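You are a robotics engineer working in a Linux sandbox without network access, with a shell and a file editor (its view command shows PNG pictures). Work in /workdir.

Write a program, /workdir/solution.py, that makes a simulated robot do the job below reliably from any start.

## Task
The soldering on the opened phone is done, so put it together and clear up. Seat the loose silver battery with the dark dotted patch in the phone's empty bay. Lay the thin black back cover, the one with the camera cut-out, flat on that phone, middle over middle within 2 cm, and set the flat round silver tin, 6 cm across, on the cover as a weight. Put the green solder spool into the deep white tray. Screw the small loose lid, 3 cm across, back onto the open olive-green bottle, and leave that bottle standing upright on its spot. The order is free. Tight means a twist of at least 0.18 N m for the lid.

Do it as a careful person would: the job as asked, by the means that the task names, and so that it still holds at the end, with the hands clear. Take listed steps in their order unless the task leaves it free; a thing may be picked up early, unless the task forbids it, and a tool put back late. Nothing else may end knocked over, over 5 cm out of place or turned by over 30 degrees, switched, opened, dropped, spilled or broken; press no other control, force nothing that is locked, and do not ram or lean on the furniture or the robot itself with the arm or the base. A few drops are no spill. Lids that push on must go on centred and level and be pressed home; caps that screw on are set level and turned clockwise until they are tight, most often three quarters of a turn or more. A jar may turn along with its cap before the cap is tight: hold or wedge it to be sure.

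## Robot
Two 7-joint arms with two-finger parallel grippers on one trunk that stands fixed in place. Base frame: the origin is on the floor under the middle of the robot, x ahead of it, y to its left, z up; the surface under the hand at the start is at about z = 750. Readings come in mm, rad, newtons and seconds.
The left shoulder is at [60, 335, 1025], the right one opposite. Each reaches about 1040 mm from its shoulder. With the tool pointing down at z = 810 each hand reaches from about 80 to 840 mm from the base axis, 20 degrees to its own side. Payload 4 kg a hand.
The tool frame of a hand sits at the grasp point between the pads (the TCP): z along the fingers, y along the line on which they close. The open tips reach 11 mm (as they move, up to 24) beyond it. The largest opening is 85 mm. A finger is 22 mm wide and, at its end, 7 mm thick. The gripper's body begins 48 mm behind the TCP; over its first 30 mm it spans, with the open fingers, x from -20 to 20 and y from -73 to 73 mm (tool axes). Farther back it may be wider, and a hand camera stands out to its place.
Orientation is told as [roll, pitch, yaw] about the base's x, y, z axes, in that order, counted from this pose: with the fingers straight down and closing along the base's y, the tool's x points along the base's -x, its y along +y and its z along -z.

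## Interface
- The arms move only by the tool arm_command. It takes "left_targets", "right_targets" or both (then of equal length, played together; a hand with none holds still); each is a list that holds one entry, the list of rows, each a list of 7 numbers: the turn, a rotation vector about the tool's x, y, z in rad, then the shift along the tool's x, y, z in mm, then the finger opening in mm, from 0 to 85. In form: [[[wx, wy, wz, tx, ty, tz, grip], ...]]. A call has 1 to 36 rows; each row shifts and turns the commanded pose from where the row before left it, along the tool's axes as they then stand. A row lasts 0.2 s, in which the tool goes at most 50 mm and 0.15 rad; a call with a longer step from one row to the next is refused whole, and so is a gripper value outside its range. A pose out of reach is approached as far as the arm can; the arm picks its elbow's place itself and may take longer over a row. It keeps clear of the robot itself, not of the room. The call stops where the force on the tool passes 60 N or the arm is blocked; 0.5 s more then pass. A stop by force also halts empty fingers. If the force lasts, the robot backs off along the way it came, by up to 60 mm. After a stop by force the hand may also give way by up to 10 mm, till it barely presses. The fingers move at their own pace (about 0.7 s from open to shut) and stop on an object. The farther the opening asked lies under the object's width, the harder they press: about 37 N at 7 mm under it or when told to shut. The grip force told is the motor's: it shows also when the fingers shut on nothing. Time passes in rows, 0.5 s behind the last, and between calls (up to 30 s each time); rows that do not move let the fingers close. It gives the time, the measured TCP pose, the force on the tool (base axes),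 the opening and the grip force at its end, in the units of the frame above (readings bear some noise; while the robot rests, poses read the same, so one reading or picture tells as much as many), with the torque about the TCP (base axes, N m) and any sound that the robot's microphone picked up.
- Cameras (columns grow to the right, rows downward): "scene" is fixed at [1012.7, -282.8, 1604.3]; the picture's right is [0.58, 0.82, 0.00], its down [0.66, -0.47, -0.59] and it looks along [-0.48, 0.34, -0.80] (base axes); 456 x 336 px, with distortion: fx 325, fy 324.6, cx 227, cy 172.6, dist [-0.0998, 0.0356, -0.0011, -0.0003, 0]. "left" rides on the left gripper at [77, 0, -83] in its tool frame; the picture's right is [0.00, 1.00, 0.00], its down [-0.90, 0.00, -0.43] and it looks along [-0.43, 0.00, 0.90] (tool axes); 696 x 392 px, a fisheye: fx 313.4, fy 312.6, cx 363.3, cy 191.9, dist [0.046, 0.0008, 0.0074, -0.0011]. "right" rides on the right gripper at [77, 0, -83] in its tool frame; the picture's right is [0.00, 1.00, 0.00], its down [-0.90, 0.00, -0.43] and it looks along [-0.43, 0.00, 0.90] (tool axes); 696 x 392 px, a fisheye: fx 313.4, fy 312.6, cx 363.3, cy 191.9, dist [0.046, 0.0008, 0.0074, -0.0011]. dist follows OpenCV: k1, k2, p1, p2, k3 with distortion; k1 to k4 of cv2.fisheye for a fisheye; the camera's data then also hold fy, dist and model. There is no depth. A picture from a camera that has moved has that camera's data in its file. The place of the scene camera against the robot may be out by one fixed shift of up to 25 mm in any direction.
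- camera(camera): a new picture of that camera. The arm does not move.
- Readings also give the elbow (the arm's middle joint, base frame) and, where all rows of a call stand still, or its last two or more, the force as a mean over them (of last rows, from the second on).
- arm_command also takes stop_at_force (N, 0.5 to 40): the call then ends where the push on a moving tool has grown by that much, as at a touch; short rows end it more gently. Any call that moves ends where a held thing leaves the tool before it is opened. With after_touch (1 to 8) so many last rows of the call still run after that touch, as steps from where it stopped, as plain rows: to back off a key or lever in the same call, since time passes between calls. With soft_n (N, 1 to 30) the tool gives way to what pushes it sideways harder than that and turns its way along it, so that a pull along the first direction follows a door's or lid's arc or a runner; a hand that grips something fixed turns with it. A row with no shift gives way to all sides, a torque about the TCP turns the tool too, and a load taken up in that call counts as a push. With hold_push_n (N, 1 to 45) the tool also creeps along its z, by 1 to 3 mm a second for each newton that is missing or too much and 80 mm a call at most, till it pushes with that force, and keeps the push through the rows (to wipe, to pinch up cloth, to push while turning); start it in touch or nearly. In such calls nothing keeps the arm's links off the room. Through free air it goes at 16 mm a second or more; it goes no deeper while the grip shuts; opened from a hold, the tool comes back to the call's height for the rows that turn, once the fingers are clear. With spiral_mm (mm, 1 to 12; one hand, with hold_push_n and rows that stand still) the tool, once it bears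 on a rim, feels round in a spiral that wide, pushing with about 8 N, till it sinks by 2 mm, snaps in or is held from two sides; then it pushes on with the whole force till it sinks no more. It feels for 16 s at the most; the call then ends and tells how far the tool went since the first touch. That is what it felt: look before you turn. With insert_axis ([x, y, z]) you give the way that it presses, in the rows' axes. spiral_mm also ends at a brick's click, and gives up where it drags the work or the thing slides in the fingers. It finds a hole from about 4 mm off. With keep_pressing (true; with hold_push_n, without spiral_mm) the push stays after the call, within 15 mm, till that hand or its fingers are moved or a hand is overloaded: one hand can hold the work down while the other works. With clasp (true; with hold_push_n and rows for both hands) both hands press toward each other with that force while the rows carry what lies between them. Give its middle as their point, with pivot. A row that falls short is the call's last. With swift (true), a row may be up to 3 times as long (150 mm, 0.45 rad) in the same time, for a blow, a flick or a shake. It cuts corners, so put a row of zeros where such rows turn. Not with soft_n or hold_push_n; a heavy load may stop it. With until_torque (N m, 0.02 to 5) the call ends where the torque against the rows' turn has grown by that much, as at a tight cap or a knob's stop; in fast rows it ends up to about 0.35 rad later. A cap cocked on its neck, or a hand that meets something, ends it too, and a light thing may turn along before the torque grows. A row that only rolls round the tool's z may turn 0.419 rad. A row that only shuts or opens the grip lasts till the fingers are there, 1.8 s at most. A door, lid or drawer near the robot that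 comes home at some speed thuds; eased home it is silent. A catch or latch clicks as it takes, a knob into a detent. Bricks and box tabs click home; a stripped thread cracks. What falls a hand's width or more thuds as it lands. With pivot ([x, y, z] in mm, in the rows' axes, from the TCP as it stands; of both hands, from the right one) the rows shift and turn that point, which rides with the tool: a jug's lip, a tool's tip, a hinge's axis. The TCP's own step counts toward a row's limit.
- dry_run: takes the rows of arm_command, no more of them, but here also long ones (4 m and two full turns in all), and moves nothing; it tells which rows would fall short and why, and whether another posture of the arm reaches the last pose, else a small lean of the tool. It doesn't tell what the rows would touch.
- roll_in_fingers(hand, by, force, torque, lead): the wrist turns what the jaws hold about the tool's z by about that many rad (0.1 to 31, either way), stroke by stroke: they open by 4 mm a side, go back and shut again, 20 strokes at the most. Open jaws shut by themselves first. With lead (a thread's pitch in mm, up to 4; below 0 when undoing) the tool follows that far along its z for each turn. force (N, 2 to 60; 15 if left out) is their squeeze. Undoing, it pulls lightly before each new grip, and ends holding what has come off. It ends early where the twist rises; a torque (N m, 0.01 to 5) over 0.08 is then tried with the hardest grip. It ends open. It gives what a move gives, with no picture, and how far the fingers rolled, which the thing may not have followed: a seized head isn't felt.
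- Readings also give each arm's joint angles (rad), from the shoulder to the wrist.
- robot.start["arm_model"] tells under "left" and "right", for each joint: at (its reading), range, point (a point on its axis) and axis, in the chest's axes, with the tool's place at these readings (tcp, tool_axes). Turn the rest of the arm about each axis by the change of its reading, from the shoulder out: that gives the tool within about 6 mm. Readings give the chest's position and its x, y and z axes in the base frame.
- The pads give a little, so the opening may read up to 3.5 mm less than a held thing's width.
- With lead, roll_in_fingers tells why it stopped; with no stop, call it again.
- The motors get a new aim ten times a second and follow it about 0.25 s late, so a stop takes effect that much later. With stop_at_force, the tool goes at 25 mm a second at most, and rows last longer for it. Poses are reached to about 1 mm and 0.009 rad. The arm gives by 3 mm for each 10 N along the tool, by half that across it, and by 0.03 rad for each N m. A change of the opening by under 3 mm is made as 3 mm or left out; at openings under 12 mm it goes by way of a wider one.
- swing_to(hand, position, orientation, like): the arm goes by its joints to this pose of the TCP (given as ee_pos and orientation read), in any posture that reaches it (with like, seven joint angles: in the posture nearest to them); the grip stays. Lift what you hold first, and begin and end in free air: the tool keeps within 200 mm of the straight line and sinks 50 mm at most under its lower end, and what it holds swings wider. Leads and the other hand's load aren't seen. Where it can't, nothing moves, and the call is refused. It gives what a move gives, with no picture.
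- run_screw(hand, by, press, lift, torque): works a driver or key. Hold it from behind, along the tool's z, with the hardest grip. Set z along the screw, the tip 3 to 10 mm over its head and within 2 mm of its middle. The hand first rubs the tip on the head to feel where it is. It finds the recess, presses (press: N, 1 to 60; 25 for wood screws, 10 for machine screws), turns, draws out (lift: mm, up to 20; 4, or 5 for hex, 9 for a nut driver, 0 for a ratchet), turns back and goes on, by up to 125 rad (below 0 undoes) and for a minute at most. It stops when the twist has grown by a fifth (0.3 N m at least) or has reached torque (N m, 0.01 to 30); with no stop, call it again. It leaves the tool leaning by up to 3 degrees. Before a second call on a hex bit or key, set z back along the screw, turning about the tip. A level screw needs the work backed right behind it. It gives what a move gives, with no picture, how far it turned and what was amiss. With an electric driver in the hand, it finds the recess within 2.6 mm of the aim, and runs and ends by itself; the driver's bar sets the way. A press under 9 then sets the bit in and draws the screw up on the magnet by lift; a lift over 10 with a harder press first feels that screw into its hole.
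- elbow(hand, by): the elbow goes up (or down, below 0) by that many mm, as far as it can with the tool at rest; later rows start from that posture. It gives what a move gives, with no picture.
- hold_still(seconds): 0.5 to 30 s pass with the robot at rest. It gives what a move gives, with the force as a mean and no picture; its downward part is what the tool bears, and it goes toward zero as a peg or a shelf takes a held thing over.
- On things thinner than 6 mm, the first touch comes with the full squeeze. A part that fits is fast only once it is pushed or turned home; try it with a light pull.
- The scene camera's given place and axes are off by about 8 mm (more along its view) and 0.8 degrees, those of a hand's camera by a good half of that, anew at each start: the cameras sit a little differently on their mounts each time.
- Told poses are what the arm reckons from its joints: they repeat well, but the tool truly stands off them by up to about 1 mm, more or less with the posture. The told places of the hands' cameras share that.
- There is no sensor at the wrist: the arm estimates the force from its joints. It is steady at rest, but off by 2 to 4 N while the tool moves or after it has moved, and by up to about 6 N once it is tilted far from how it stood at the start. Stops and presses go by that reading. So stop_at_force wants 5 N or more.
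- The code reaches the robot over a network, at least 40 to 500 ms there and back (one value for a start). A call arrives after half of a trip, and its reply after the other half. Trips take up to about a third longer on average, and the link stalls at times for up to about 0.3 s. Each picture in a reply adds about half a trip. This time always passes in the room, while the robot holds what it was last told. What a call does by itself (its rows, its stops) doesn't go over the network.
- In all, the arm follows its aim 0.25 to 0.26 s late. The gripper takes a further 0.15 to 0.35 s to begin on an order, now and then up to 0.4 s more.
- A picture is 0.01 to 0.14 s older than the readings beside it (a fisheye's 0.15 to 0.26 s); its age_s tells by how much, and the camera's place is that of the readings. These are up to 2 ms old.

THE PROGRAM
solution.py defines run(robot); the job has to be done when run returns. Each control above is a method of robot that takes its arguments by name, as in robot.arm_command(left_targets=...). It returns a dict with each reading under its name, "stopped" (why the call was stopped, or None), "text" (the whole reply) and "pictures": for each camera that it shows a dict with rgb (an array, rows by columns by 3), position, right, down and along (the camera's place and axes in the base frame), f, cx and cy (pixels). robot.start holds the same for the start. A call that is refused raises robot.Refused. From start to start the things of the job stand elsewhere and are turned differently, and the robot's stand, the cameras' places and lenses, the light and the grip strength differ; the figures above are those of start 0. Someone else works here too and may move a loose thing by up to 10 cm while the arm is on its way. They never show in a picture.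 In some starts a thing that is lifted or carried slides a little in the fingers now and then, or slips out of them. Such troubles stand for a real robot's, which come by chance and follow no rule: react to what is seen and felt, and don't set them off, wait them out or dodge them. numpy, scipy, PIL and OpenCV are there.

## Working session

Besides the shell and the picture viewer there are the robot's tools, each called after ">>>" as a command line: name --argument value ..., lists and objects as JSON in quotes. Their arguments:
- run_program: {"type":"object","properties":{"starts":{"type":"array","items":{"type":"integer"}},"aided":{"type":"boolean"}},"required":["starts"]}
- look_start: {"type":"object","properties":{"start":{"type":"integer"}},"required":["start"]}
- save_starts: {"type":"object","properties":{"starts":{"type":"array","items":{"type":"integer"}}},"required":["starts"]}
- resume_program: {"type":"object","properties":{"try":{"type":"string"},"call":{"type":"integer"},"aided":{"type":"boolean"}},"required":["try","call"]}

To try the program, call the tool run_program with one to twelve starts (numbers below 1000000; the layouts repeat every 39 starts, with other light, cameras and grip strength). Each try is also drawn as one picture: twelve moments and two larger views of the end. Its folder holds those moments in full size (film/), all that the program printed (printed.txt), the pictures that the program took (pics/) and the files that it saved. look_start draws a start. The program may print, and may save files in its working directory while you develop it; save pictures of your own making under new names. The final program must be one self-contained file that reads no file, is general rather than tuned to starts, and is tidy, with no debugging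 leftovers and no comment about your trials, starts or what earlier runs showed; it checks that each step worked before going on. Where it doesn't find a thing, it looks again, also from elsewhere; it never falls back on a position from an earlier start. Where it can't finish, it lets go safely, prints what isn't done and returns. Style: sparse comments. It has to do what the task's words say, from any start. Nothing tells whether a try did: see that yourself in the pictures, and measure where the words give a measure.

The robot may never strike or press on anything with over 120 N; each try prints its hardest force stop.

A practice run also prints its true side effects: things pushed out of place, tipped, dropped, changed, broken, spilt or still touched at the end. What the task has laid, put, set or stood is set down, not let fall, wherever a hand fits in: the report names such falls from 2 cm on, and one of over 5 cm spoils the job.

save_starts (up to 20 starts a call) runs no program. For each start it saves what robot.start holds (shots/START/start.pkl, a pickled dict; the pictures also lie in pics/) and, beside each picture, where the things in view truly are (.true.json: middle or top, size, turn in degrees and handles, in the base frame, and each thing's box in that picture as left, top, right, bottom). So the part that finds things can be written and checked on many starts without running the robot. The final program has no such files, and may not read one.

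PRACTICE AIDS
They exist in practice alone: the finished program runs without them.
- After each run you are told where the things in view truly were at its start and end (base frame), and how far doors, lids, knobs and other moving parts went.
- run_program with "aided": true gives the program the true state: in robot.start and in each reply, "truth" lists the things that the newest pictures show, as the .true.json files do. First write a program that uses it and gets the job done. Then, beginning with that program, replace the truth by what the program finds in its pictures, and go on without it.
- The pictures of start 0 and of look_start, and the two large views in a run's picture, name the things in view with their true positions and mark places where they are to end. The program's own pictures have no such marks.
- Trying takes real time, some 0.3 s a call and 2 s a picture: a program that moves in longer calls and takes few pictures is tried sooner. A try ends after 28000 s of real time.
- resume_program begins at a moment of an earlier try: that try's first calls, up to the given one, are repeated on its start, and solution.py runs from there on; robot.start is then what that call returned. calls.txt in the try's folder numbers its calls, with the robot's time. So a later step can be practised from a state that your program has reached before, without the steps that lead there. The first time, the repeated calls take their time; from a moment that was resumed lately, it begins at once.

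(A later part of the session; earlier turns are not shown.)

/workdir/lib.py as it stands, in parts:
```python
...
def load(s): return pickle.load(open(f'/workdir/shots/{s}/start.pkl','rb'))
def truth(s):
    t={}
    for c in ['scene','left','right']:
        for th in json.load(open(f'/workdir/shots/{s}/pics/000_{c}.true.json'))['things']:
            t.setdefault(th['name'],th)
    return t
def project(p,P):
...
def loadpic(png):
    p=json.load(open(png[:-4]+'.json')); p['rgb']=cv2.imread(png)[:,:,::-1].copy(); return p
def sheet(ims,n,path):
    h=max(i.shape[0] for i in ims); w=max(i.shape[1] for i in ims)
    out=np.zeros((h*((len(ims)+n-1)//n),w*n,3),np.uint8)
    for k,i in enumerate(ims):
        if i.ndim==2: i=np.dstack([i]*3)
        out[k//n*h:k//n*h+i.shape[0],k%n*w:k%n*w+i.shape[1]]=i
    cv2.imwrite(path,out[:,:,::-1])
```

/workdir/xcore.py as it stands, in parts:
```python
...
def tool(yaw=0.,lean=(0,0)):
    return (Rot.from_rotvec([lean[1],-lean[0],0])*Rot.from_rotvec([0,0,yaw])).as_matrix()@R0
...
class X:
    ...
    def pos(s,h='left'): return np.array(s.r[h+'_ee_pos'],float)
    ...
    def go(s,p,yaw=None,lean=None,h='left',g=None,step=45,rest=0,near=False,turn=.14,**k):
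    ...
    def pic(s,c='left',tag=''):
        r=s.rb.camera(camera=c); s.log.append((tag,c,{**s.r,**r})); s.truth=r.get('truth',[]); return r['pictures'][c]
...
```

>>> resume_program --try "007_start21" --call 16 --aided true

```text
start 21: the program ran to its end; ended at 133 s after 30 calls; force stops 0; side effects: none; picture: runs/012_start21/film.png
truly, at the start (base frame, mm): phone battery middle [660.0, 226.0, 754.0], turned -86.0 degrees; phone battery bay top [474.0, -55.0, 755.0], turned -90.0 degrees; back cover middle [600.0, 53.0, 765.0], turned -85.0 degrees; opened phone middle [474.0, -37.0, 756.0], turned -90.0 degrees; alcohol pad tin middle [893.0, -59.0, 757.0], turned -160.0 degrees; solder spool middle [582.0, 247.0, 765.0], turned -2.0 degrees; white tray top [779.0, -183.0, 753.0], turned -90.0 degrees; flux bottle middle [959.0, 107.0, 791.0], turned 71.0 degrees; lamp head middle [521.0, -280.0, 1115.0], turned to -0.0 degrees (shut 0.0, open 50.0); secondary mouse button middle [505.0, 309.0, 771.0], turned to -0.0 degrees (shut 0.0, open 2.0); primary mouse button middle [506.0, 343.0, 771.0], turned to -0.0 degrees (shut 0.0, open 2.0); computer mouse middle [476.0, 326.0, 771.0], turned -91.0 degrees; mouse pad middle [556.0, 265.0, 751.0], turned -90.0 degrees; job sheet middle [564.0, 340.0, 752.0], its own corners [[505.0, 405.0, 750.0], [485.0, 302.0, 752.0], [622.0, 274.0, 752.0], [643.0, 377.0, 752.0]], 100% lying open; gooseneck lamp middle [561.0, -331.0, 947.0], turned -90.0 degrees; precision screwdriver middle [509.0, -183.0, 762.0], turned 15.0 degrees
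truly, at the end (base frame, mm): phone battery middle [660.0, 226.0, 754.0], turned -86.0 degrees; phone battery bay top [471.0, -62.0, 755.0], turned -90.0 degrees; back cover middle [600.0, 53.0, 765.0], turned -85.0 degrees; opened phone middle [471.0, -44.0, 756.0], turned -90.0 degrees; alcohol pad tin middle [893.0, -59.0, 757.0], turned -160.0 degrees; solder spool middle [582.0, 247.0, 765.0], turned -2.0 degrees; white tray top [779.0, -183.0, 753.0], turned -90.0 degrees; flux bottle middle [959.0, 107.0, 791.0], turned 71.0 degrees; opening pick middle [551.0, -104.0, 753.0], turned -123.0 degrees; silicone repair mat middle [557.0, -77.0, 753.0], turned -90.0 degrees; tweezers middle [520.0, -178.0, 755.0], turned -130.0 degrees; tweezers leg middle [528.0, -175.0, 755.0], turned to -0.0 degrees (shut 0.0, open 4.0); phone case middle [562.0, 56.0, 758.0], turned -85.0 degrees; crumpled tissue middle [604.0, -122.0, 763.0]; precision screwdriver middle [509.0, -183.0, 762.0], turned 15.0 degrees; lid middle [460.0, 100.0, 758.0], turned -90.0 degrees
truly, parts that move: lamp head turns from 0 (shut) to 50 (open) degrees: -0 at the start, -0 to -0 on the way, -0 at the end; secondary mouse button turns from 0 (shut) to 2 (open) degrees: -0 at the start, -0 to -0 on the way, -0 at the end; primary mouse button turns from 0 (shut) to 2 (open) degrees: -0 at the start, -0 to -0 on the way, -0 at the end; holder jaw slides from 0 (shut) to 35 (open) mm: -0 at the start, -0 to -0 on the way, -0 at the end; tweezers leg turns from 0 (shut) to 4 (open) degrees: -0 at the start, -0 to -0 on the way, -0 at the end; speaker plate screw turns from 0 (shut) to 1080 (open) degrees: 0 at the start, 0 to 0 on the way, 0 at the end; speaker corner screw turns from 0 (shut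) to 1080 (open) degrees: 0 at the start, 0 to 0 on the way, 0 at the end; plate corner screw turns from 0 (shut) to 1080 (open) degrees: 0 at the start, 0 to 0 on the way, 0 at the end
2, -0.005, 1.566] F [0.4, -1.5, 0.7] 56.0 0.0 None []
go [475.5 -5 66.2 [475.8, -53.5, 779.0] [-0.005, -0.002, 1.566] F [-0.9, -0.7, 1.4] 56.0 0.1 stopped in row 12 (left hand): the force on the tool changed by as much as was asked; the commanded pose now lies on the row's line, as far along as the tool got []
spiral 83.5 [474.3, -51.6, 776.8] [-0.044, -0.007, 1.505] F [2.2, -1.8, 7.1] 56.8 2.1 None ['the left tool went since the first touch: [-1.8, 1.8, -1.9]']
go [474. -55 85.5 [474.4, -55.0, 790.1] [0.003, -0.002, 1.571] F [0.0, 0.2, -0.3] 56.0 0.1 None []
    {'name': 'phone battery', 'centre': [660.0, 226.0, 754.0], 'yaw': -86.0, 'tilt': 0, 'foot_top_z': [752.0, 756.0]}
    {'name': 'opened phone', 'centre': [472.0, -35.0, 756.0], 'yaw': -90.0, 'tilt': 0, 'foot_top_z': [752.0, 760.0]}
go [472.  -5 86.6 [472.1, -56.8, 786.1] [0.003, -0.002, 1.569] F [0.7, -0.4, 0.5] 56.0 0.1 None []
go [472.  -5 89.7 [473.1, -56.9, 779.1] [-0.005, 0.0, 1.571] F [-0.3, -0.5, 1.6] 56.0 0.1 stopped in row 12 (left hand): the force on the tool changed by as much as was asked; the commanded pose now lies on the row's line, as far along as the tool got []
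spiral 106.9 [472.8, -51.2, 774.8] [-0.033, 0.005, 1.541] F [-0.8, -4.5, 7.4] 56.8 0.6 None ['the left tool went since the first touch: [-0.3, 5.4, -3.9]']
go [474. -55 109.0 [473.6, -56.0, 790.2] [-0.003, -0.005, 1.571] F [0.5, -0.3, -1.6] 55.7 0.1 None []
    {'name': 'phone battery', 'centre': [660.0, 226.0, 754.0], 'yaw': -86.0, 'tilt': 0, 'foot_top_z': [752.0, 756.0]}
    {'name': 'opened phone', 'centre': [473.0, -41.0, 767.0], 'yaw': -90.0, 'tilt': 8, 'foot_top_z': [752.0, 782.0]}
go [474.  -5 110.0 [474.5, -58.4, 785.7] [-0.003, -0.005, 1.571] F [-0.2, 0.7, -0.2] 55.7 0.0 None []
go [474.  -5 113.0 [474.7, -58.4, 779.1] [-0.005, -0.003, 1.571] F [0.2, -0.7, 2.3] 56.0 0.4 stopped in row 12 (left hand): the force on the tool changed by as much as was asked; the commanded pose now lies on the row's line, as far along as the tool got []
spiral 130.3 [474.8, -58.3, 776.5] [-0.042, 0.002, 1.531] F [2.2, -1.4, 7.5] 56.8 3.2 None ['the left tool went since the first touch: [0.0, 0.1, -2.1]']
go [474. -55 132.4 [473.8, -55.4, 790.7] [-0.002, -0.002, 1.569] F [-0.7, -1.2, -1.0] 56.0 0.1 None []
    {'name': 'phone battery', 'centre': [660.0, 226.0, 754.0], 'yaw': -86.0, 'tilt': 0, 'foot_top_z': [752.0, 756.0]}
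    {'name': 'opened phone', 'centre': [471.0, -44.0, 756.0], 'yaw': -90.0, 'tilt': 0, 'foot_top_z': [752.0, 760.0]}
```

```bash
cd /workdir && head -12 runs/012_start21/printed.txt | cut -c1-150; grep -n "go \[5\|grip" runs/005_start5/printed.txt | head -8 | cut -c1-170
```

```text
go [660. 226 31.2 [659.5, 226.6, 774.6] [0.004, 0.0, 1.642] F [0.8, 0.7, -1.1] 73.1 0.0 None []
go [660. 226 33.4 [660.5, 226.8, 766.7] [0.002, 0.0, 1.642] F [0.5, -0.4, 1.2] 73.1 0.0 stopped in row 8 (left hand): the force on the tool changed by
go [660.  22 34.2 [660.2, 226.8, 771.5] [0.002, 0.002, 1.642] F [0.6, -0.5, -0.7] 73.1 0.0 None []
grip 56 35.7 [661.1, 226.3, 775.3] [0.002, 0.002, 1.642] F [0.4, -0.7, 4.1] 56.3 0.7 None []
go [660. 226 36.9 [659.6, 226.8, 799.9] [0.002, 0.002, 1.642] F [0.7, -1.5, -0.9] 56.3 0.1 None []
go [474. -55 39.2 [473.6, -54.7, 799.5] [-0.005, -0.003, 1.574] F [1.4, -0.8, 0.3] 56.3 0.1 None []
go [474. -55 40.0 [474.8, -55.3, 784.4] [-0.002, 0.0, 1.573] F [-0.4, -0.7, 0.7] 56.3 0.1 None []
go [474. -55 42.7 [474.4, -54.8, 778.9] [-0.004, 0.0, 1.573] F [0.0, -0.6, 2.4] 56.3 0.6 stopped in row 10 (left hand): the force on the tool changed 
spiral 60.0 [472.6, -54.0, 778.1] [-0.01, 0.005, 1.574] F [2.9, -2.5, 8.1] 56.3 1.6 None ['the left tool went since the first touch: [-1.9, 0.8, -0.4]
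go [474. -55 62.0 [473.9, -54.9, 789.1] [-0.002, -0.005, 1.566] F [0.8, 0.2, -0.6] 56.0 0.0 None []
    {'name': 'phone battery', 'centre': [660.0, 226.0, 754.0], 'yaw': -86.0, 'tilt': 0, 'foot_top_z': [752.0, 756.0]}
    {'name': 'opened phone', 'centre': [473.0, -36.0, 756.0], 'yaw': -90.0, 'tilt': 0, 'foot_top_z': [752.0, 760.0]}
3:go [548. 194. 800.] e [-0.3  0.6  0.7] t 9.5 [547.7, 194.6, 800.7] [0.002, 0.0, 3.141] F [1.5, -0.6, 0.2] T [0.12, 0.27, -0.1] g 73.2 0.0 q7 -0.424  []
4:go [548. 194. 760.] e [-0.2 -0.1  6.5] t 14.0 [547.8, 193.9, 766.5] [0.002, 0.0, 3.141] F [1.0, -0.3, 0.8] T [-0.02, 0.12, 0.02] g 73.2 0.1 q7 -0.433 stopped in row 14 
5:go [548.  194.  770.3] e [-0.1 -0.2 -0.6] t 15.2 [547.9, 193.8, 769.7] [0.002, 0.0, 3.141] F [1.4, 0.0, -0.7] T [-0.1, 0.21, -0.04] g 73.2 0.0 q7 -0.431  []
6:grip 56 t 17.5 [547.8, 193.7, 769.7] [0.002, 0.0, 3.141] F [1.5, -0.6, -0.6] T [-0.03, 0.22, -0.01] g 64.8 32.0 q7 -0.429  []
7:go [548. 194. 810.] e [-0.2  0.   0.3] t 19.6 [547.8, 194.0, 810.3] [0.002, 0.0, 3.141] F [3.1, -0.6, -2.0] T [0.02, 0.61, -0.16] g 64.8 32.6 q7 -0.415  []
17:grip 72 t 32.6 [373.7, -54.8, 777.1] [0.0, 0.002, 1.567] F [1.2, 0.3, -0.9] T [0.02, 0.19, 0.02] g 72.0 0.1 q7 0.232  []
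29:grip 0 t 50.9 [359.9, 100.4, 779.7] [0.003, 0.004, 2.969] F [0.8, -0.5, -1.0] T [-0.02, 0.2, -0.03] g 31.2 32.4 q7 -0.661  []
60:grip 50 t 90.9 [668.2, 195.9, 850.9] [-0.01, -0.012, 0.414] F [1.4, 0.6, 0.9] T [-0.14, 0.27, -0.02] g 50.0 0.0 q7 2.171  []
```

```bash
cd /workdir && cat > e8.py <<'E'
def run(robot):
    x=X(robot); x.grip={'left':72,'right':30}
    H=np.array([474,-55.])
    x.aim['left']=(np.r_[474,-55,810.],tool(D(90)))
    x.show=lambda tag,h='left': print(tag[:12],x.r['t'],x.r['left_ee_pos'],'F',x.r['left_wrist_force'],(x.r['stopped'] or '')[:10],[(t['name'][:8],t['centre'],t['yaw'],t['tilt']) for t in x.r.get('truth',[]) if t['name'] in('phone battery','opened phone')])
    x.go([*H,795],g=20); x.go([*H,775],step=1.5,stop_at_force=6)
    z=x.pos()[2]
    for o in [(0,0),(-2,0),(-2,2),(2,2),(2,-2),(-2,-2),(0,0)]:
        x.go([*(H+o),z-4],step=1); x.aim['left']=(np.r_[H+o,z-4],tool(D(90)))
    x.go([*H,810],rest=2); x.pic('left','batin')
    x.go([*H,790]); x.go([*H,775],step=1.5,stop_at_force=6); x.go([*H,810],rest=2);
E
cat xcore.py e8.py > solution.py; python3 -c "
from lib import *
ims=[loadpic('runs/007_start21/pics/%03d_left.png'%i)['rgb'] for i in (20,29,35,37)]
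sheet(ims,2,'v/a.png')"
```

```text
(no output)
```

>>> resume_program --try "007_start21" --call 28 --aided true

```text
start 21: the program ran to its end; ended at 65 s after 14 calls; force stops 0; side effects: none; picture: runs/013_start21/film.png
truly, at the start (base frame, mm): phone battery middle [660.0, 226.0, 754.0], turned -86.0 degrees; phone battery bay top [474.0, -55.0, 755.0], turned -90.0 degrees; back cover middle [600.0, 53.0, 765.0], turned -85.0 degrees; opened phone middle [474.0, -37.0, 756.0], turned -90.0 degrees; alcohol pad tin middle [893.0, -59.0, 757.0], turned -160.0 degrees; solder spool middle [582.0, 247.0, 765.0], turned -2.0 degrees; white tray top [779.0, -183.0, 753.0], turned -90.0 degrees; flux bottle middle [959.0, 107.0, 791.0], turned 71.0 degrees; lamp head middle [521.0, -280.0, 1115.0], turned to -0.0 degrees (shut 0.0, open 50.0); secondary mouse button middle [505.0, 309.0, 771.0], turned to -0.0 degrees (shut 0.0, open 2.0); primary mouse button middle [506.0, 343.0, 771.0], turned to -0.0 degrees (shut 0.0, open 2.0); computer mouse middle [476.0, 326.0, 771.0], turned -91.0 degrees; mouse pad middle [556.0, 265.0, 751.0], turned -90.0 degrees; job sheet middle [564.0, 340.0, 752.0], its own corners [[505.0, 405.0, 750.0], [485.0, 302.0, 752.0], [622.0, 274.0, 752.0], [643.0, 377.0, 752.0]], 100% lying open; gooseneck lamp middle [561.0, -331.0, 947.0], turned -90.0 degrees; precision screwdriver middle [509.0, -183.0, 762.0], turned 15.0 degrees
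truly, at the end (base frame, mm): phone battery middle [475.0, -56.0, 759.0], turned -90.0 degrees; phone battery bay top [474.0, -56.0, 755.0], turned -90.0 degrees; back cover middle [600.0, 53.0, 765.0], turned -85.0 degrees; opened phone middle [474.0, -37.0, 756.0], turned -90.0 degrees; alcohol pad tin middle [893.0, -59.0, 757.0], turned -160.0 degrees; solder spool middle [582.0, 247.0, 765.0], turned -2.0 degrees; white tray top [779.0, -183.0, 753.0], turned -90.0 degrees; flux bottle middle [959.0, 107.0, 791.0], turned 71.0 degrees; opening pick middle [551.0, -104.0, 753.0], turned -123.0 degrees; silicone repair mat middle [557.0, -77.0, 753.0], turned -90.0 degrees; tweezers middle [520.0, -178.0, 755.0], turned -130.0 degrees; tweezers leg middle [528.0, -175.0, 755.0], turned to -0.0 degrees (shut 0.0, open 4.0); phone case middle [562.0, 56.0, 758.0], turned -85.0 degrees; crumpled tissue middle [604.0, -122.0, 763.0]; precision screwdriver middle [509.0, -183.0, 762.0], turned 15.0 degrees; lid middle [460.0, 100.0, 758.0], turned -90.0 degrees
truly, parts that move: lamp head turns from 0 (shut) to 50 (open) degrees: -0 at the start, -0 to -0 on the way, -0 at the end; secondary mouse button turns from 0 (shut) to 2 (open) degrees: -0 at the start, -0 to -0 on the way, -0 at the end; primary mouse button turns from 0 (shut) to 2 (open) degrees: -0 at the start, -0 to -0 on the way, -0 at the end; mouse wheel turns from 0 (shut) to 360 (open) degrees: -0 at the start, -0 to -0 on the way, -0 at the end; tweezers leg turns from 0 (shut) to 4 (open) degrees: -0 at the start, -0 to -0 on the way, -0 at the end
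go [474. -55 48.1 [474.4, -54.7, 794.6] F [0.6, -0.8, 1.3]  [('phone ba', [475.0, -56.0, 759.0], -90.0, 5), ('opened p', [474.0, -37.0, 756.0], -90.0, 0)]
go [474. -55 50.7 [474.7, -54.7, 786.4] F [0.2, -1.0, 2.0] stopped in [('phone ba', [475.0, -56.0, 759.0], -90.0, 5), ('opened p', [474.0, -37.0, 756.0], -90.0, 0)]
go [474.  -5 52.1 [475.4, -54.9, 786.2] F [0.0, 0.7, 8.0]  [('phone ba', [475.0, -56.0, 759.0], -90.0, 4), ('opened p', [474.0, -37.0, 756.0], -90.0, 0)]
go [472.  -5 53.2 [474.5, -54.6, 786.3] F [0.7, 0.4, 7.2]  [('phone ba', [475.0, -56.0, 759.0], -90.0, 4), ('opened p', [474.0, -37.0, 756.0], -90.0, 0)]
go [472.  -5 54.2 [474.4, -54.6, 786.4] F [0.9, -2.1, 6.6]  [('phone ba', [475.0, -56.0, 759.0], -90.0, 4), ('opened p', [474.0, -37.0, 756.0], -90.0, 0)]
go [476.  -5 55.7 [476.8, -54.7, 785.9] F [-0.2, -2.3, 6.8]  [('phone ba', [475.0, -56.0, 759.0], -90.0, 4), ('opened p', [474.0, -37.0, 756.0], -90.0, 0)]
go [476.  -5 57.1 [478.1, -54.8, 785.7] F [-0.3, 2.0, 7.7]  [('phone ba', [475.0, -56.0, 759.0], -90.0, 4), ('opened p', [474.0, -37.0, 756.0], -90.0, 0)]
go [472.  -5 58.6 [474.7, -55.3, 786.2] F [0.9, 2.2, 6.9]  [('phone ba', [475.0, -56.0, 759.0], -90.0, 4), ('opened p', [474.0, -37.0, 756.0], -90.0, 0)]
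go [474.  -5 59.8 [475.4, -55.6, 786.3] F [0.3, -2.0, 5.5]  [('phone ba', [475.0, -56.0, 759.0], -90.0, 4), ('opened p', [474.0, -37.0, 756.0], -90.0, 0)]
go [474. -55 61.1 [475.0, -55.0, 809.9] F [-0.4, -0.7, 0.6]  [('phone ba', [475.0, -56.0, 759.0], -90.0, 5), ('opened p', [474.0, -37.0, 756.0], -90.0, 0)]
go [474. -55 62.1 [474.4, -54.2, 789.8] F [0.4, -1.4, 0.5]  [('phone ba', [475.0, -56.0, 759.0], -90.0, 5), ('opened p', [474.0, -37.0, 756.0], -90.0, 0)]
go [474. -55 64.0 [474.8, -55.0, 786.5] F [0.3, -1.4, -0.3] stopped in [('phone ba', [475.0, -56.0, 759.0], -90.0, 5), ('opened p', [474.0, -37.0, 756.0], -90.0, 0)]
go [474. -55 65.2 [474.6, -54.8, 810.4] F [0.3, -1.7, -0.9]  [('phone ba', [475.0, -56.0, 759.0], -90.0, 5), ('opened p', [474.0, -37.0, 756.0], -90.0, 0)]
```

View /workdir/v/a.png

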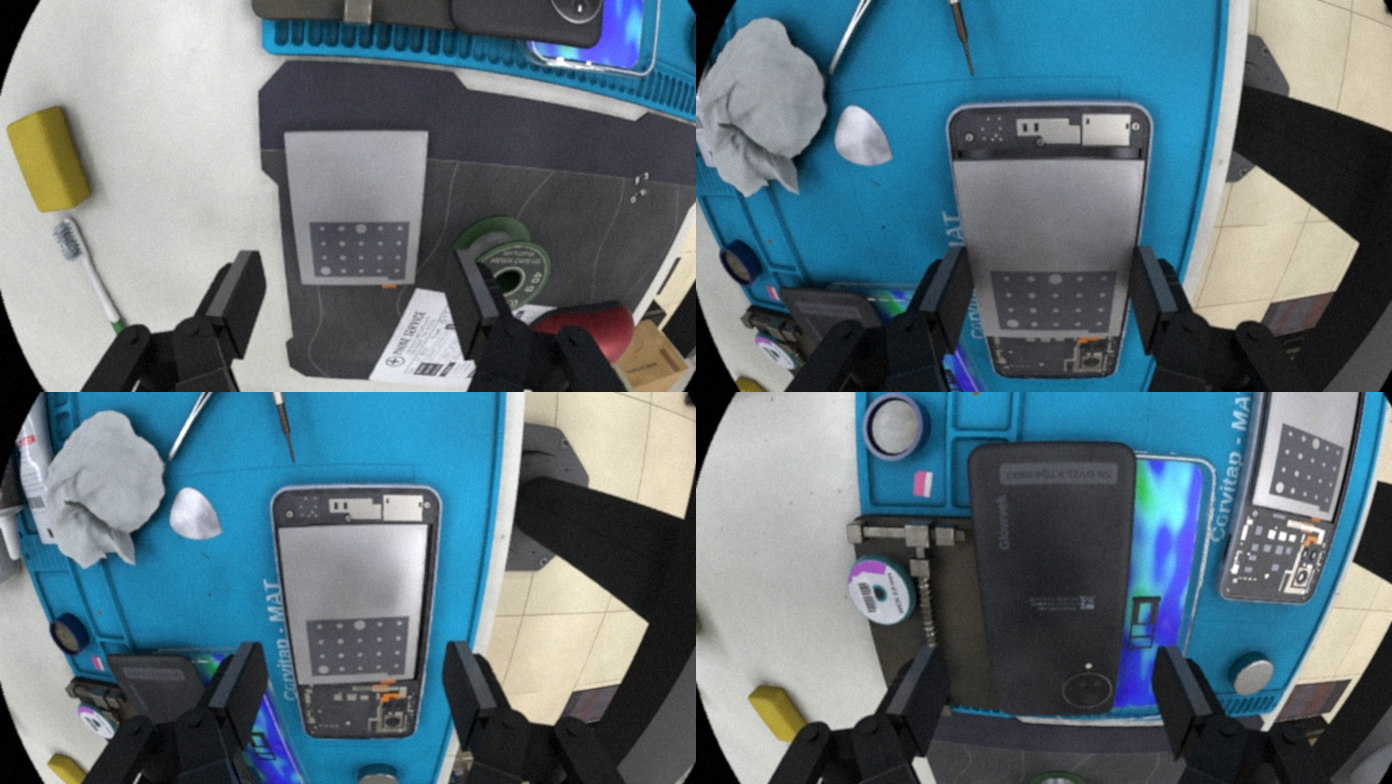

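```bash
cd /workdir && sed -i 's/for o in \[(0,0),(-2,0).*/for o in [(0,0),(-4,0),(-7,0),(-10,0),(0,0),(0,7),(0,-7),(7,0),(0,0)]:/' e8.py && cat xcore.py e8.py > solution.py
```

```text
(no output)
```

>>> resume_program --try "007_start21" --call 28 --aided true

```text
start 21: the program ran to its end; ended at 75 s after 16 calls; force stops 0; side effects: none; picture: runs/014_start21/film.png
truly, at the start (base frame, mm): phone battery middle [660.0, 226.0, 754.0], turned -86.0 degrees; phone battery bay top [474.0, -55.0, 755.0], turned -90.0 degrees; back cover middle [600.0, 53.0, 765.0], turned -85.0 degrees; opened phone middle [474.0, -37.0, 756.0], turned -90.0 degrees; alcohol pad tin middle [893.0, -59.0, 757.0], turned -160.0 degrees; solder spool middle [582.0, 247.0, 765.0], turned -2.0 degrees; white tray top [779.0, -183.0, 753.0], turned -90.0 degrees; flux bottle middle [959.0, 107.0, 791.0], turned 71.0 degrees; lamp head middle [521.0, -280.0, 1115.0], turned to -0.0 degrees (shut 0.0, open 50.0); secondary mouse button middle [505.0, 309.0, 771.0], turned to -0.0 degrees (shut 0.0, open 2.0); primary mouse button middle [506.0, 343.0, 771.0], turned to -0.0 degrees (shut 0.0, open 2.0); computer mouse middle [476.0, 326.0, 771.0], turned -91.0 degrees; mouse pad middle [556.0, 265.0, 751.0], turned -90.0 degrees; job sheet middle [564.0, 340.0, 752.0], its own corners [[505.0, 405.0, 750.0], [485.0, 302.0, 752.0], [622.0, 274.0, 752.0], [643.0, 377.0, 752.0]], 100% lying open; gooseneck lamp middle [561.0, -331.0, 947.0], turned -90.0 degrees; precision screwdriver middle [509.0, -183.0, 762.0], turned 15.0 degrees
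truly, at the end (base frame, mm): phone battery middle [475.0, -56.0, 757.0], turned -90.0 degrees; phone battery bay top [474.0, -55.0, 755.0], turned -90.0 degrees; back cover middle [600.0, 53.0, 765.0], turned -85.0 degrees; opened phone middle [474.0, -37.0, 756.0], turned -90.0 degrees; alcohol pad tin middle [893.0, -59.0, 757.0], turned -160.0 degrees; solder spool middle [582.0, 247.0, 765.0], turned -2.0 degrees; white tray top [779.0, -183.0, 753.0], turned -90.0 degrees; flux bottle middle [959.0, 107.0, 791.0], turned 71.0 degrees; opening pick middle [551.0, -104.0, 753.0], turned -123.0 degrees; silicone repair mat middle [557.0, -77.0, 753.0], turned -90.0 degrees; tweezers middle [520.0, -178.0, 755.0], turned -130.0 degrees; tweezers leg middle [528.0, -175.0, 755.0], turned to -0.0 degrees (shut 0.0, open 4.0); phone case middle [562.0, 56.0, 758.0], turned -85.0 degrees; crumpled tissue middle [604.0, -122.0, 763.0]; precision screwdriver middle [509.0, -183.0, 762.0], turned 15.0 degrees; lid middle [460.0, 100.0, 758.0], turned -90.0 degrees
truly, parts that move: lamp head turns from 0 (shut) to 50 (open) degrees: -0 at the start, -0 to -0 on the way, -0 at the end; secondary mouse button turns from 0 (shut) to 2 (open) degrees: -0 at the start, -0 to -0 on the way, -0 at the end; primary mouse button turns from 0 (shut) to 2 (open) degrees: -0 at the start, -0 to -0 on the way, -0 at the end; tweezers leg turns from 0 (shut) to 4 (open) degrees: -0 at the start, -0 to -0 on the way, -0 at the end
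go [474. -55 48.1 [474.4, -54.3, 795.2] F [0.3, -1.1, 0.3]  [('phone ba', [475.0, -56.0, 759.0], -90.0, 5), ('opened p', [474.0, -37.0, 756.0], -90.0, 0)]
go [474. -55 50.7 [474.7, -54.5, 786.4] F [-0.1, -1.2, 1.7] stopped in [('phone ba', [475.0, -56.0, 759.0], -90.0, 5), ('opened p', [474.0, -37.0, 756.0], -90.0, 0)]
go [474.  -5 52.1 [475.1, -54.6, 786.2] F [-0.6, 0.1, 7.4]  [('phone ba', [475.0, -56.0, 759.0], -90.0, 4), ('opened p', [474.0, -37.0, 756.0], -90.0, 0)]
go [470.  -5 53.5 [470.8, -54.4, 782.7] F [1.1, -0.6, 1.2]  [('phone ba', [475.0, -56.0, 757.0], -90.0, 0), ('opened p', [474.0, -37.0, 756.0], -90.0, 0)]
go [467.  -5 54.8 [467.6, -55.0, 782.7] F [1.5, 0.2, 0.4]  [('phone ba', [473.0, -56.0, 757.0], -90.0, 0), ('opened p', [474.0, -37.0, 756.0], -90.0, 0)]
go [464.  -5 56.0 [464.6, -55.4, 782.8] F [1.7, -1.8, -0.3]  [('phone ba', [473.0, -56.0, 757.0], -90.0, 0), ('opened p', [474.0, -37.0, 756.0], -90.0, 0)]
go [474.  -5 58.7 [474.3, -54.8, 782.8] F [-0.3, -0.4, 0.1]  [('phone ba', [474.0, -56.0, 757.0], -90.0, 0), ('opened p', [474.0, -37.0, 756.0], -90.0, 0)]
go [474.  -4 60.7 [473.8, -47.4, 782.8] F [-0.3, -2.2, 0.1]  [('phone ba', [474.0, -55.0, 757.0], -90.0, 0), ('opened p', [474.0, -37.0, 756.0], -90.0, 0)]
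go [474.  -6 64.1 [474.0, -61.5, 782.6] F [0.0, 1.0, -0.7]  [('phone ba', [475.0, -56.0, 757.0], -90.0, 0), ('opened p', [474.0, -37.0, 756.0], -90.0, 0)]
go [481.  -5 66.8 [481.1, -54.9, 782.8] F [-0.5, -1.4, 0.5]  [('phone ba', [475.0, -56.0, 757.0], -90.0, 0), ('opened p', [474.0, -37.0, 756.0], -90.0, 0)]
go [474.  -5 68.8 [474.4, -54.9, 782.6] F [1.7, -0.6, -0.2]  [('phone ba', [474.0, -56.0, 757.0], -90.0, 0), ('opened p', [474.0, -37.0, 756.0], -90.0, 0)]
go [474. -55 70.1 [474.4, -55.2, 810.7] F [0.6, -0.6, -0.7]  [('phone ba', [474.0, -56.0, 757.0], -90.0, 0), ('opened p', [474.0, -37.0, 756.0], -90.0, 0)]
go [474. -55 71.3 [474.2, -54.4, 790.2] F [0.7, 0.0, -0.7]  [('phone ba', [474.0, -56.0, 757.0], -90.0, 0), ('opened p', [474.0, -37.0, 756.0], -90.0, 0)]
go [474. -55 73.6 [474.5, -55.1, 782.9] F [-0.3, 0.2, 0.8] stopped in [('phone ba', [475.0, -56.0, 757.0], -90.0, 0), ('opened p', [474.0, -37.0, 756.0], -90.0, 0)]
go [474. -55 74.8 [474.5, -55.2, 810.1] F [0.3, -1.2, 0.0]  [('phone ba', [475.0, -56.0, 757.0], -90.0, 0), ('opened p', [474.0, -37.0, 756.0], -90.0, 0)]
```

```bash
cd /workdir && ls runs/009_start21/pics runs/009_start21/film | tr '\n' ' '; python3 -c "
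from lib import *
import glob
fs=sorted(glob.glob('runs/009_start21/pics/*_right.png'))[-2:]+sorted(glob.glob('runs/009_start21/pics/*_left.png'))[-2:]
ims=[loadpic(f)['rgb'] for f in fs]
s=loadpic(sorted(glob.glob('runs/009_start21/pics/*_scene.png'))[-1]); uv=project(s,[660,225,860]).astype(int)
ims.append(cv2.resize(s['rgb'][max(0,uv[1]-56):uv[1]+56,uv[0]-100:uv[0]+99],(696,392),interpolation=cv2.INTER_CUBIC))
f=cv2.imread(sorted(glob.glob('runs/009_start21/film/*'))[-1])[:,:,::-1]; print(f.shape); ims.append(cv2.resize(f,(696,392)))
sheet(ims,2,'v/a.png')
m=load(0)['arm_model']['left']; print(m)"
```

```text
runs/009_start21/film: 00_145s.png 01_145s.png 02_156s.png 03_156s.png 04_164s.png 05_164s.png 06_171s.png 07_171s.png 08_177s.png 09_177s.png 10_179s.png 11_179s.png  runs/009_start21/pics: 119_left.json 119_left.png 129_left.json 129_left.png 132_right.json 132_right.png 133_scene.json 133_scene.png 136_right.json 136_right.png 138_left.json 138_left.png 139_scene.json 139_scene.png (400, 640, 3)
{'at': [-0.05969, 0.2131, -0.53233, 1.54531, 0.10908, 1.41302, 2.66215], 'range': [[-3.05433, 3.05433], [-2.19911, 2.19911], [-3.05433, 3.05433], [0.03491, 2.53073], [-3.05433, 3.05433], [-2.04204, 2.04204], [-3.05433, 3.05433]], 'point': [[60.0, 330.0, -128.4], [59.7, 335.4, 0.0], [103.7, 344.4, 205.6], [145.3, 341.4, 411.9], [325.1, 240.7, 379.8], [417.8, 192.3, 363.2], [417.7, 192.1, 195.7]], 'axis': [[0.0, 0.0, -1.0], [-0.0597, 0.9982, 0.0], [0.2111, 0.0126, 0.9774], [0.4437, 0.8897, -0.1073], [0.8761, -0.4558, -0.1573], [0.4616, 0.8871, 0.0002], [-0.0001, 0.0003, -1.0]], 'slides': [False, False, False, False, False, False, False], 'tcp': [417.7, 192.2, 53.7], 'tool_axes': [[-1.0, 0.0003, 0.0001], [0.0003, 1.0, 0.0003], [-0.0001, 0.0003, -1.0]]}
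```

View /workdir/v/a.png

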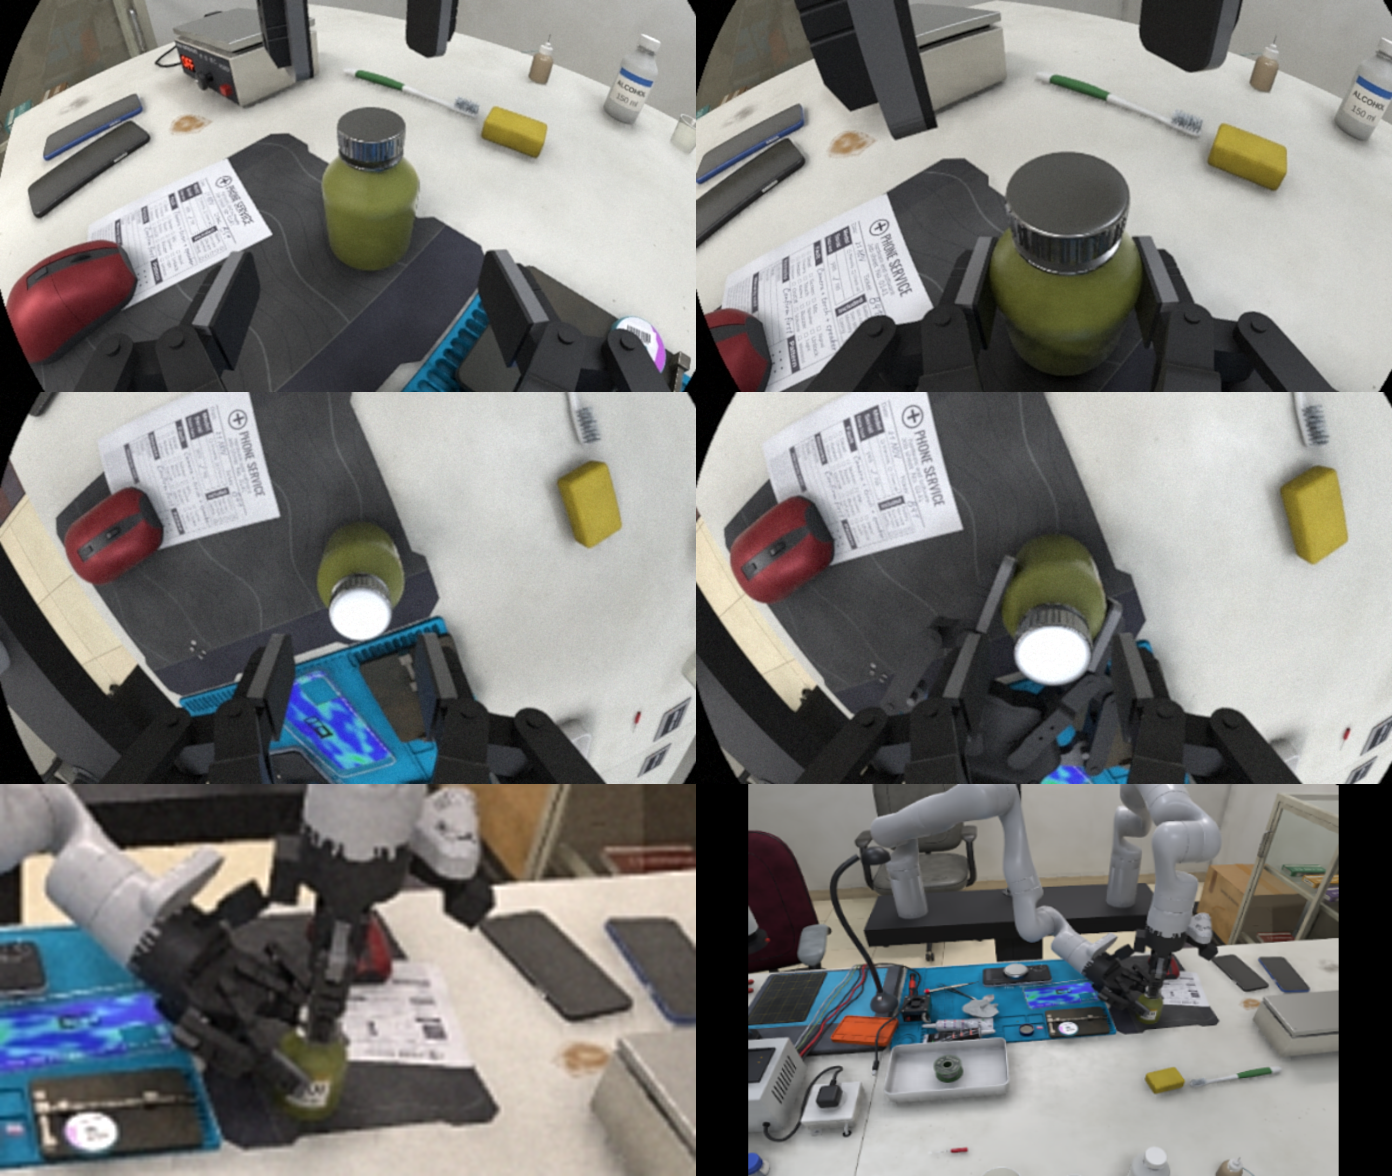

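```bash
mkdir -p /workdir/src && cd /workdir/src && cat > a_head.py <<'E'
import itertools

import cv2
import numpy as np
from scipy.optimize import least_squares
from scipy.spatial.transform import Rotation

TABLE = 750.0
SHOULDER = {"left": np.array([60.0, 335.0, 1025.0]), "right": np.array([60.0, -335.0, 1025.0])}
WRIST = 309.5
CAMERA = np.array([77.0, 0.0, -83.0])
LEVEL = np.diag([-1.0, 1.0, -1.0])
UP = np.array([0.0, 0.0, 1.0])
rad = np.radians


class Trouble(Exception):
    """A step did not go as planned."""


def wrap(angle):
    return (angle + np.pi) % (2 * np.pi) - np.pi


def unit(angle):
    return np.array([np.cos(angle), np.sin(angle)])


def at(xy, z):
    return np.array([xy[0], xy[1], z], float)


def apart(a, b):
    return float(np.hypot(a[0] - b[0], a[1] - b[1]))


def bearing(point, hand="left"):
    return float(np.arctan2(point[1] - SHOULDER[hand][1], point[0] - SHOULDER[hand][0]))


def frame(heading, tilt):
    """Tool axes whose camera side faces `heading` and whose fingers lean that way by `tilt`."""
    x = at(unit(heading) * np.cos(tilt), np.sin(tilt))
    z = at(unit(heading) * np.sin(tilt), -np.cos(tilt))
    return np.column_stack([x, np.cross(z, x), z])


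def tip_depth(gap, tilt=0.0):
    """How far the lowest corner of a finger lies under the TCP."""
    reach = np.interp(gap, [0, 15, 32, 50, 65, 75, 85], [24.1, 24.3, 23.5, 20.8, 17.7, 14.5, 11.0])
    return float(reach * np.cos(tilt) + 11 * np.sin(abs(tilt)))

E
cat > d_arm.py <<'E'

class Arm:
    """One arm, moved by TCP position, heading and tilt."""

    def __init__(self, robot, hand, readings):
        self.robot, self.hand, self.readings = robot, hand, readings
        self.grip = min(85.0, self.gap)

    def read(self, name):
        return self.readings[f"{self.hand}_{name}"]

    @property
    def pos(self):
        return np.array(self.read("ee_pos"), float)

    @property
    def axes(self):
        return Rotation.from_euler("xyz", self.read("orientation")).as_matrix() @ LEVEL

    @property
    def gap(self):
        return float(self.read("finger_gap"))

    @property
    def tilt(self):
        axes = self.axes
        return float(np.arctan2(axes[2, 0], -axes[2, 2]))

    @property
    def heading(self):
        """Counted on the branch that the last joint is on, so that no turn crosses its stop."""
        axes = self.axes
        spin = self.read("joint angles")[6] * (1 if self.hand == "right" else -1)
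        rough = bearing(self.pos, self.hand) + spin
        return rough + wrap(np.arctan2(axes[0, 1], -axes[1, 1]) - rough)

    def call(self, control, **arguments):
        self.readings.update(getattr(self.robot, control)(**arguments))
        return self.readings["stopped"]

    def send(self, rows, **options):
        for first in range(0, len(rows), 36):
            part = [[float(v) for v in row] + [float(self.grip)] for row in rows[first:first + 36]]
            stopped = self.call("arm_command", **{f"{self.hand}_targets": [part]}, **options)
            if stopped:
                return stopped
        return None

    def rows(self, points, heading, tilt, step):
        """Rows through `points`, with the turn spread evenly over the whole way."""
        way = np.array([self.pos, *points], float)
        start, lean = self.heading, self.tilt
        ahead = bearing(way[-1], self.hand)
        heading = start if heading is None else ahead + wrap(heading - ahead)
        tilt = lean if tilt is None else tilt
        legs = np.linalg.norm(np.diff(way, axis=0), axis=1) + 1e-6
        turn = np.hypot(heading - start, tilt - lean)
        marks = np.r_[0, np.cumsum(legs)] / legs.sum()
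        rows, axes, here = [], self.axes, way[0]
        for leg, begin, end in zip(legs, marks, marks[1:]):
            count = int(np.ceil(max(leg / step, turn * (end - begin) / 0.125)))
            for share in np.linspace(begin, end, count + 1)[1:]:
                there = np.array([np.interp(share, marks, column) for column in way.T])
                turned = frame(start + (heading - start) * share, lean + (tilt - lean) * share)
                rows.append([*Rotation.from_matrix(axes.T @ turned).as_rotvec(), *(axes.T @ (there - here))])
                axes, here = turned, there
        return rows

    def go(self, *points, heading=None, tilt=None, grip=None, step=45.0, settle=False):
        if grip is not None:
            self.grip = grip
        stopped = self.send(self.rows(points, heading, tilt, step) + [[0] * 6] * (2 if settle else 0))
        if stopped or np.linalg.norm(self.pos - points[-1]) > 25:
            raise Trouble(f"the {self.hand} arm did not get there ({stopped or 'out of reach'})")

    def swing(self, point, heading, tilt, bend):
        """Go there by the joints, ending with the elbow straight above the arm."""
        side = 1 if self.hand == "right" else -1
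        like = [side * bearing(point, self.hand), 0.5, 0.0, 1.7, 0.0, bend, 0.0]
        turn = Rotation.from_matrix(frame(heading, tilt) @ LEVEL).as_euler("xyz")
        stopped = self.call("swing_to", hand=self.hand, position=[float(v) for v in point],
                            orientation=[float(v) for v in turn], like=like)
        if stopped:
            raise Trouble(f"the {self.hand} arm did not get there ({stopped})")

    def set_grip(self, grip):
        self.grip = grip
        self.send([[0] * 6])

E
cat > dev.py <<'E'

import pickle as _pk, traceback as _tb
class Spy:
    def __init__(s,rb): s.rb=rb; s.start=rb.start; s.Refused=rb.Refused; s.log=[('start',{},rb.start)]; s.truth={}; s.upd(rb.start)
    def upd(s,r):
        for t in r.get('truth',[]): s.truth[t['name']]=t
    def __getattr__(s,n):
        f=getattr(s.rb,n)
        def g(**k):
            r=f(**k); s.log.append((n,k,r)); s.upd(r); return r
        return g
    def save(s): _pk.dump(s.log,open('log.pkl','wb'))
E
cat > x_collect.py <<'E'

SURVEY=[((470,170),-110,12,270),((450,0),-30,3,270),((760,-120),-35,32,330),((850,80),-15,42,330),((790,280),0,30,330),((540,130),75,22,270)]
def viewpose(xy,heading,tilt,distance):
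    axes=frame(heading,tilt); ray=axes@np.array([-0.33,0,0.944])
    return at(xy,TABLE)-ray*distance-axes@CAMERA
def run(robot):
    rb=Spy(robot); R=dict(robot.start); L=Arm(rb,'left',R); Rt=Arm(rb,'right',R)
    try:
        Rt.go(Rt.pos*[1,1,0]+[-40,50,1170],grip=30)
        Rt.go([730,-190,1240],heading=rad(12),tilt=rad(62))
        rb.camera(camera='right')
        for xy,h,t,d in SURVEY:
            L.go(viewpose(xy,rad(h),rad(t),d),heading=rad(h),tilt=rad(t),settle=True); rb.camera(camera='left')
        T=rb.truth
        def P(n): return np.array(T[n].get('centre',T[n].get('top')))
        def view(n,h,t,z,g):
            p=P(n); L.go(at(p,900),heading=h,tilt=t,grip=g); L.go(at(p,z),settle=True); rb.camera(camera='left'); L.go(at(p,900))
        near=lambda n: min([rad(T[n]['yaw']),rad(T[n]['yaw'])+np.pi],key=lambda h: abs(wrap(h-bearing(P(n))+.5)))
        view('phone battery',near('phone battery'),0,860,73)
        view('solder spool',rad(-95),rad(36),850,70)
        view('lid',rad(-60),0,825,50)
        view('opened phone',rad(-90),0,825,85)
        view('back cover',rad(-85),0,835,85)
        view('white tray',bearing(P('white tray')),rad(46),880,85)
        view('alcohol pad tin',bearing(P('alcohol pad tin')),rad(46),875,85)
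        p=P('flux bottle'); h=bearing(p); L.go(at(p[:2]-unit(h)*70,880),heading=h,tilt=rad(50),settle=True); rb.camera(camera='left')
    except Exception: _tb.print_exc()
    rb.save()
E
cat a_head.py d_arm.py dev.py x_collect.py > ../solution.py
```

```text
(no output)
```

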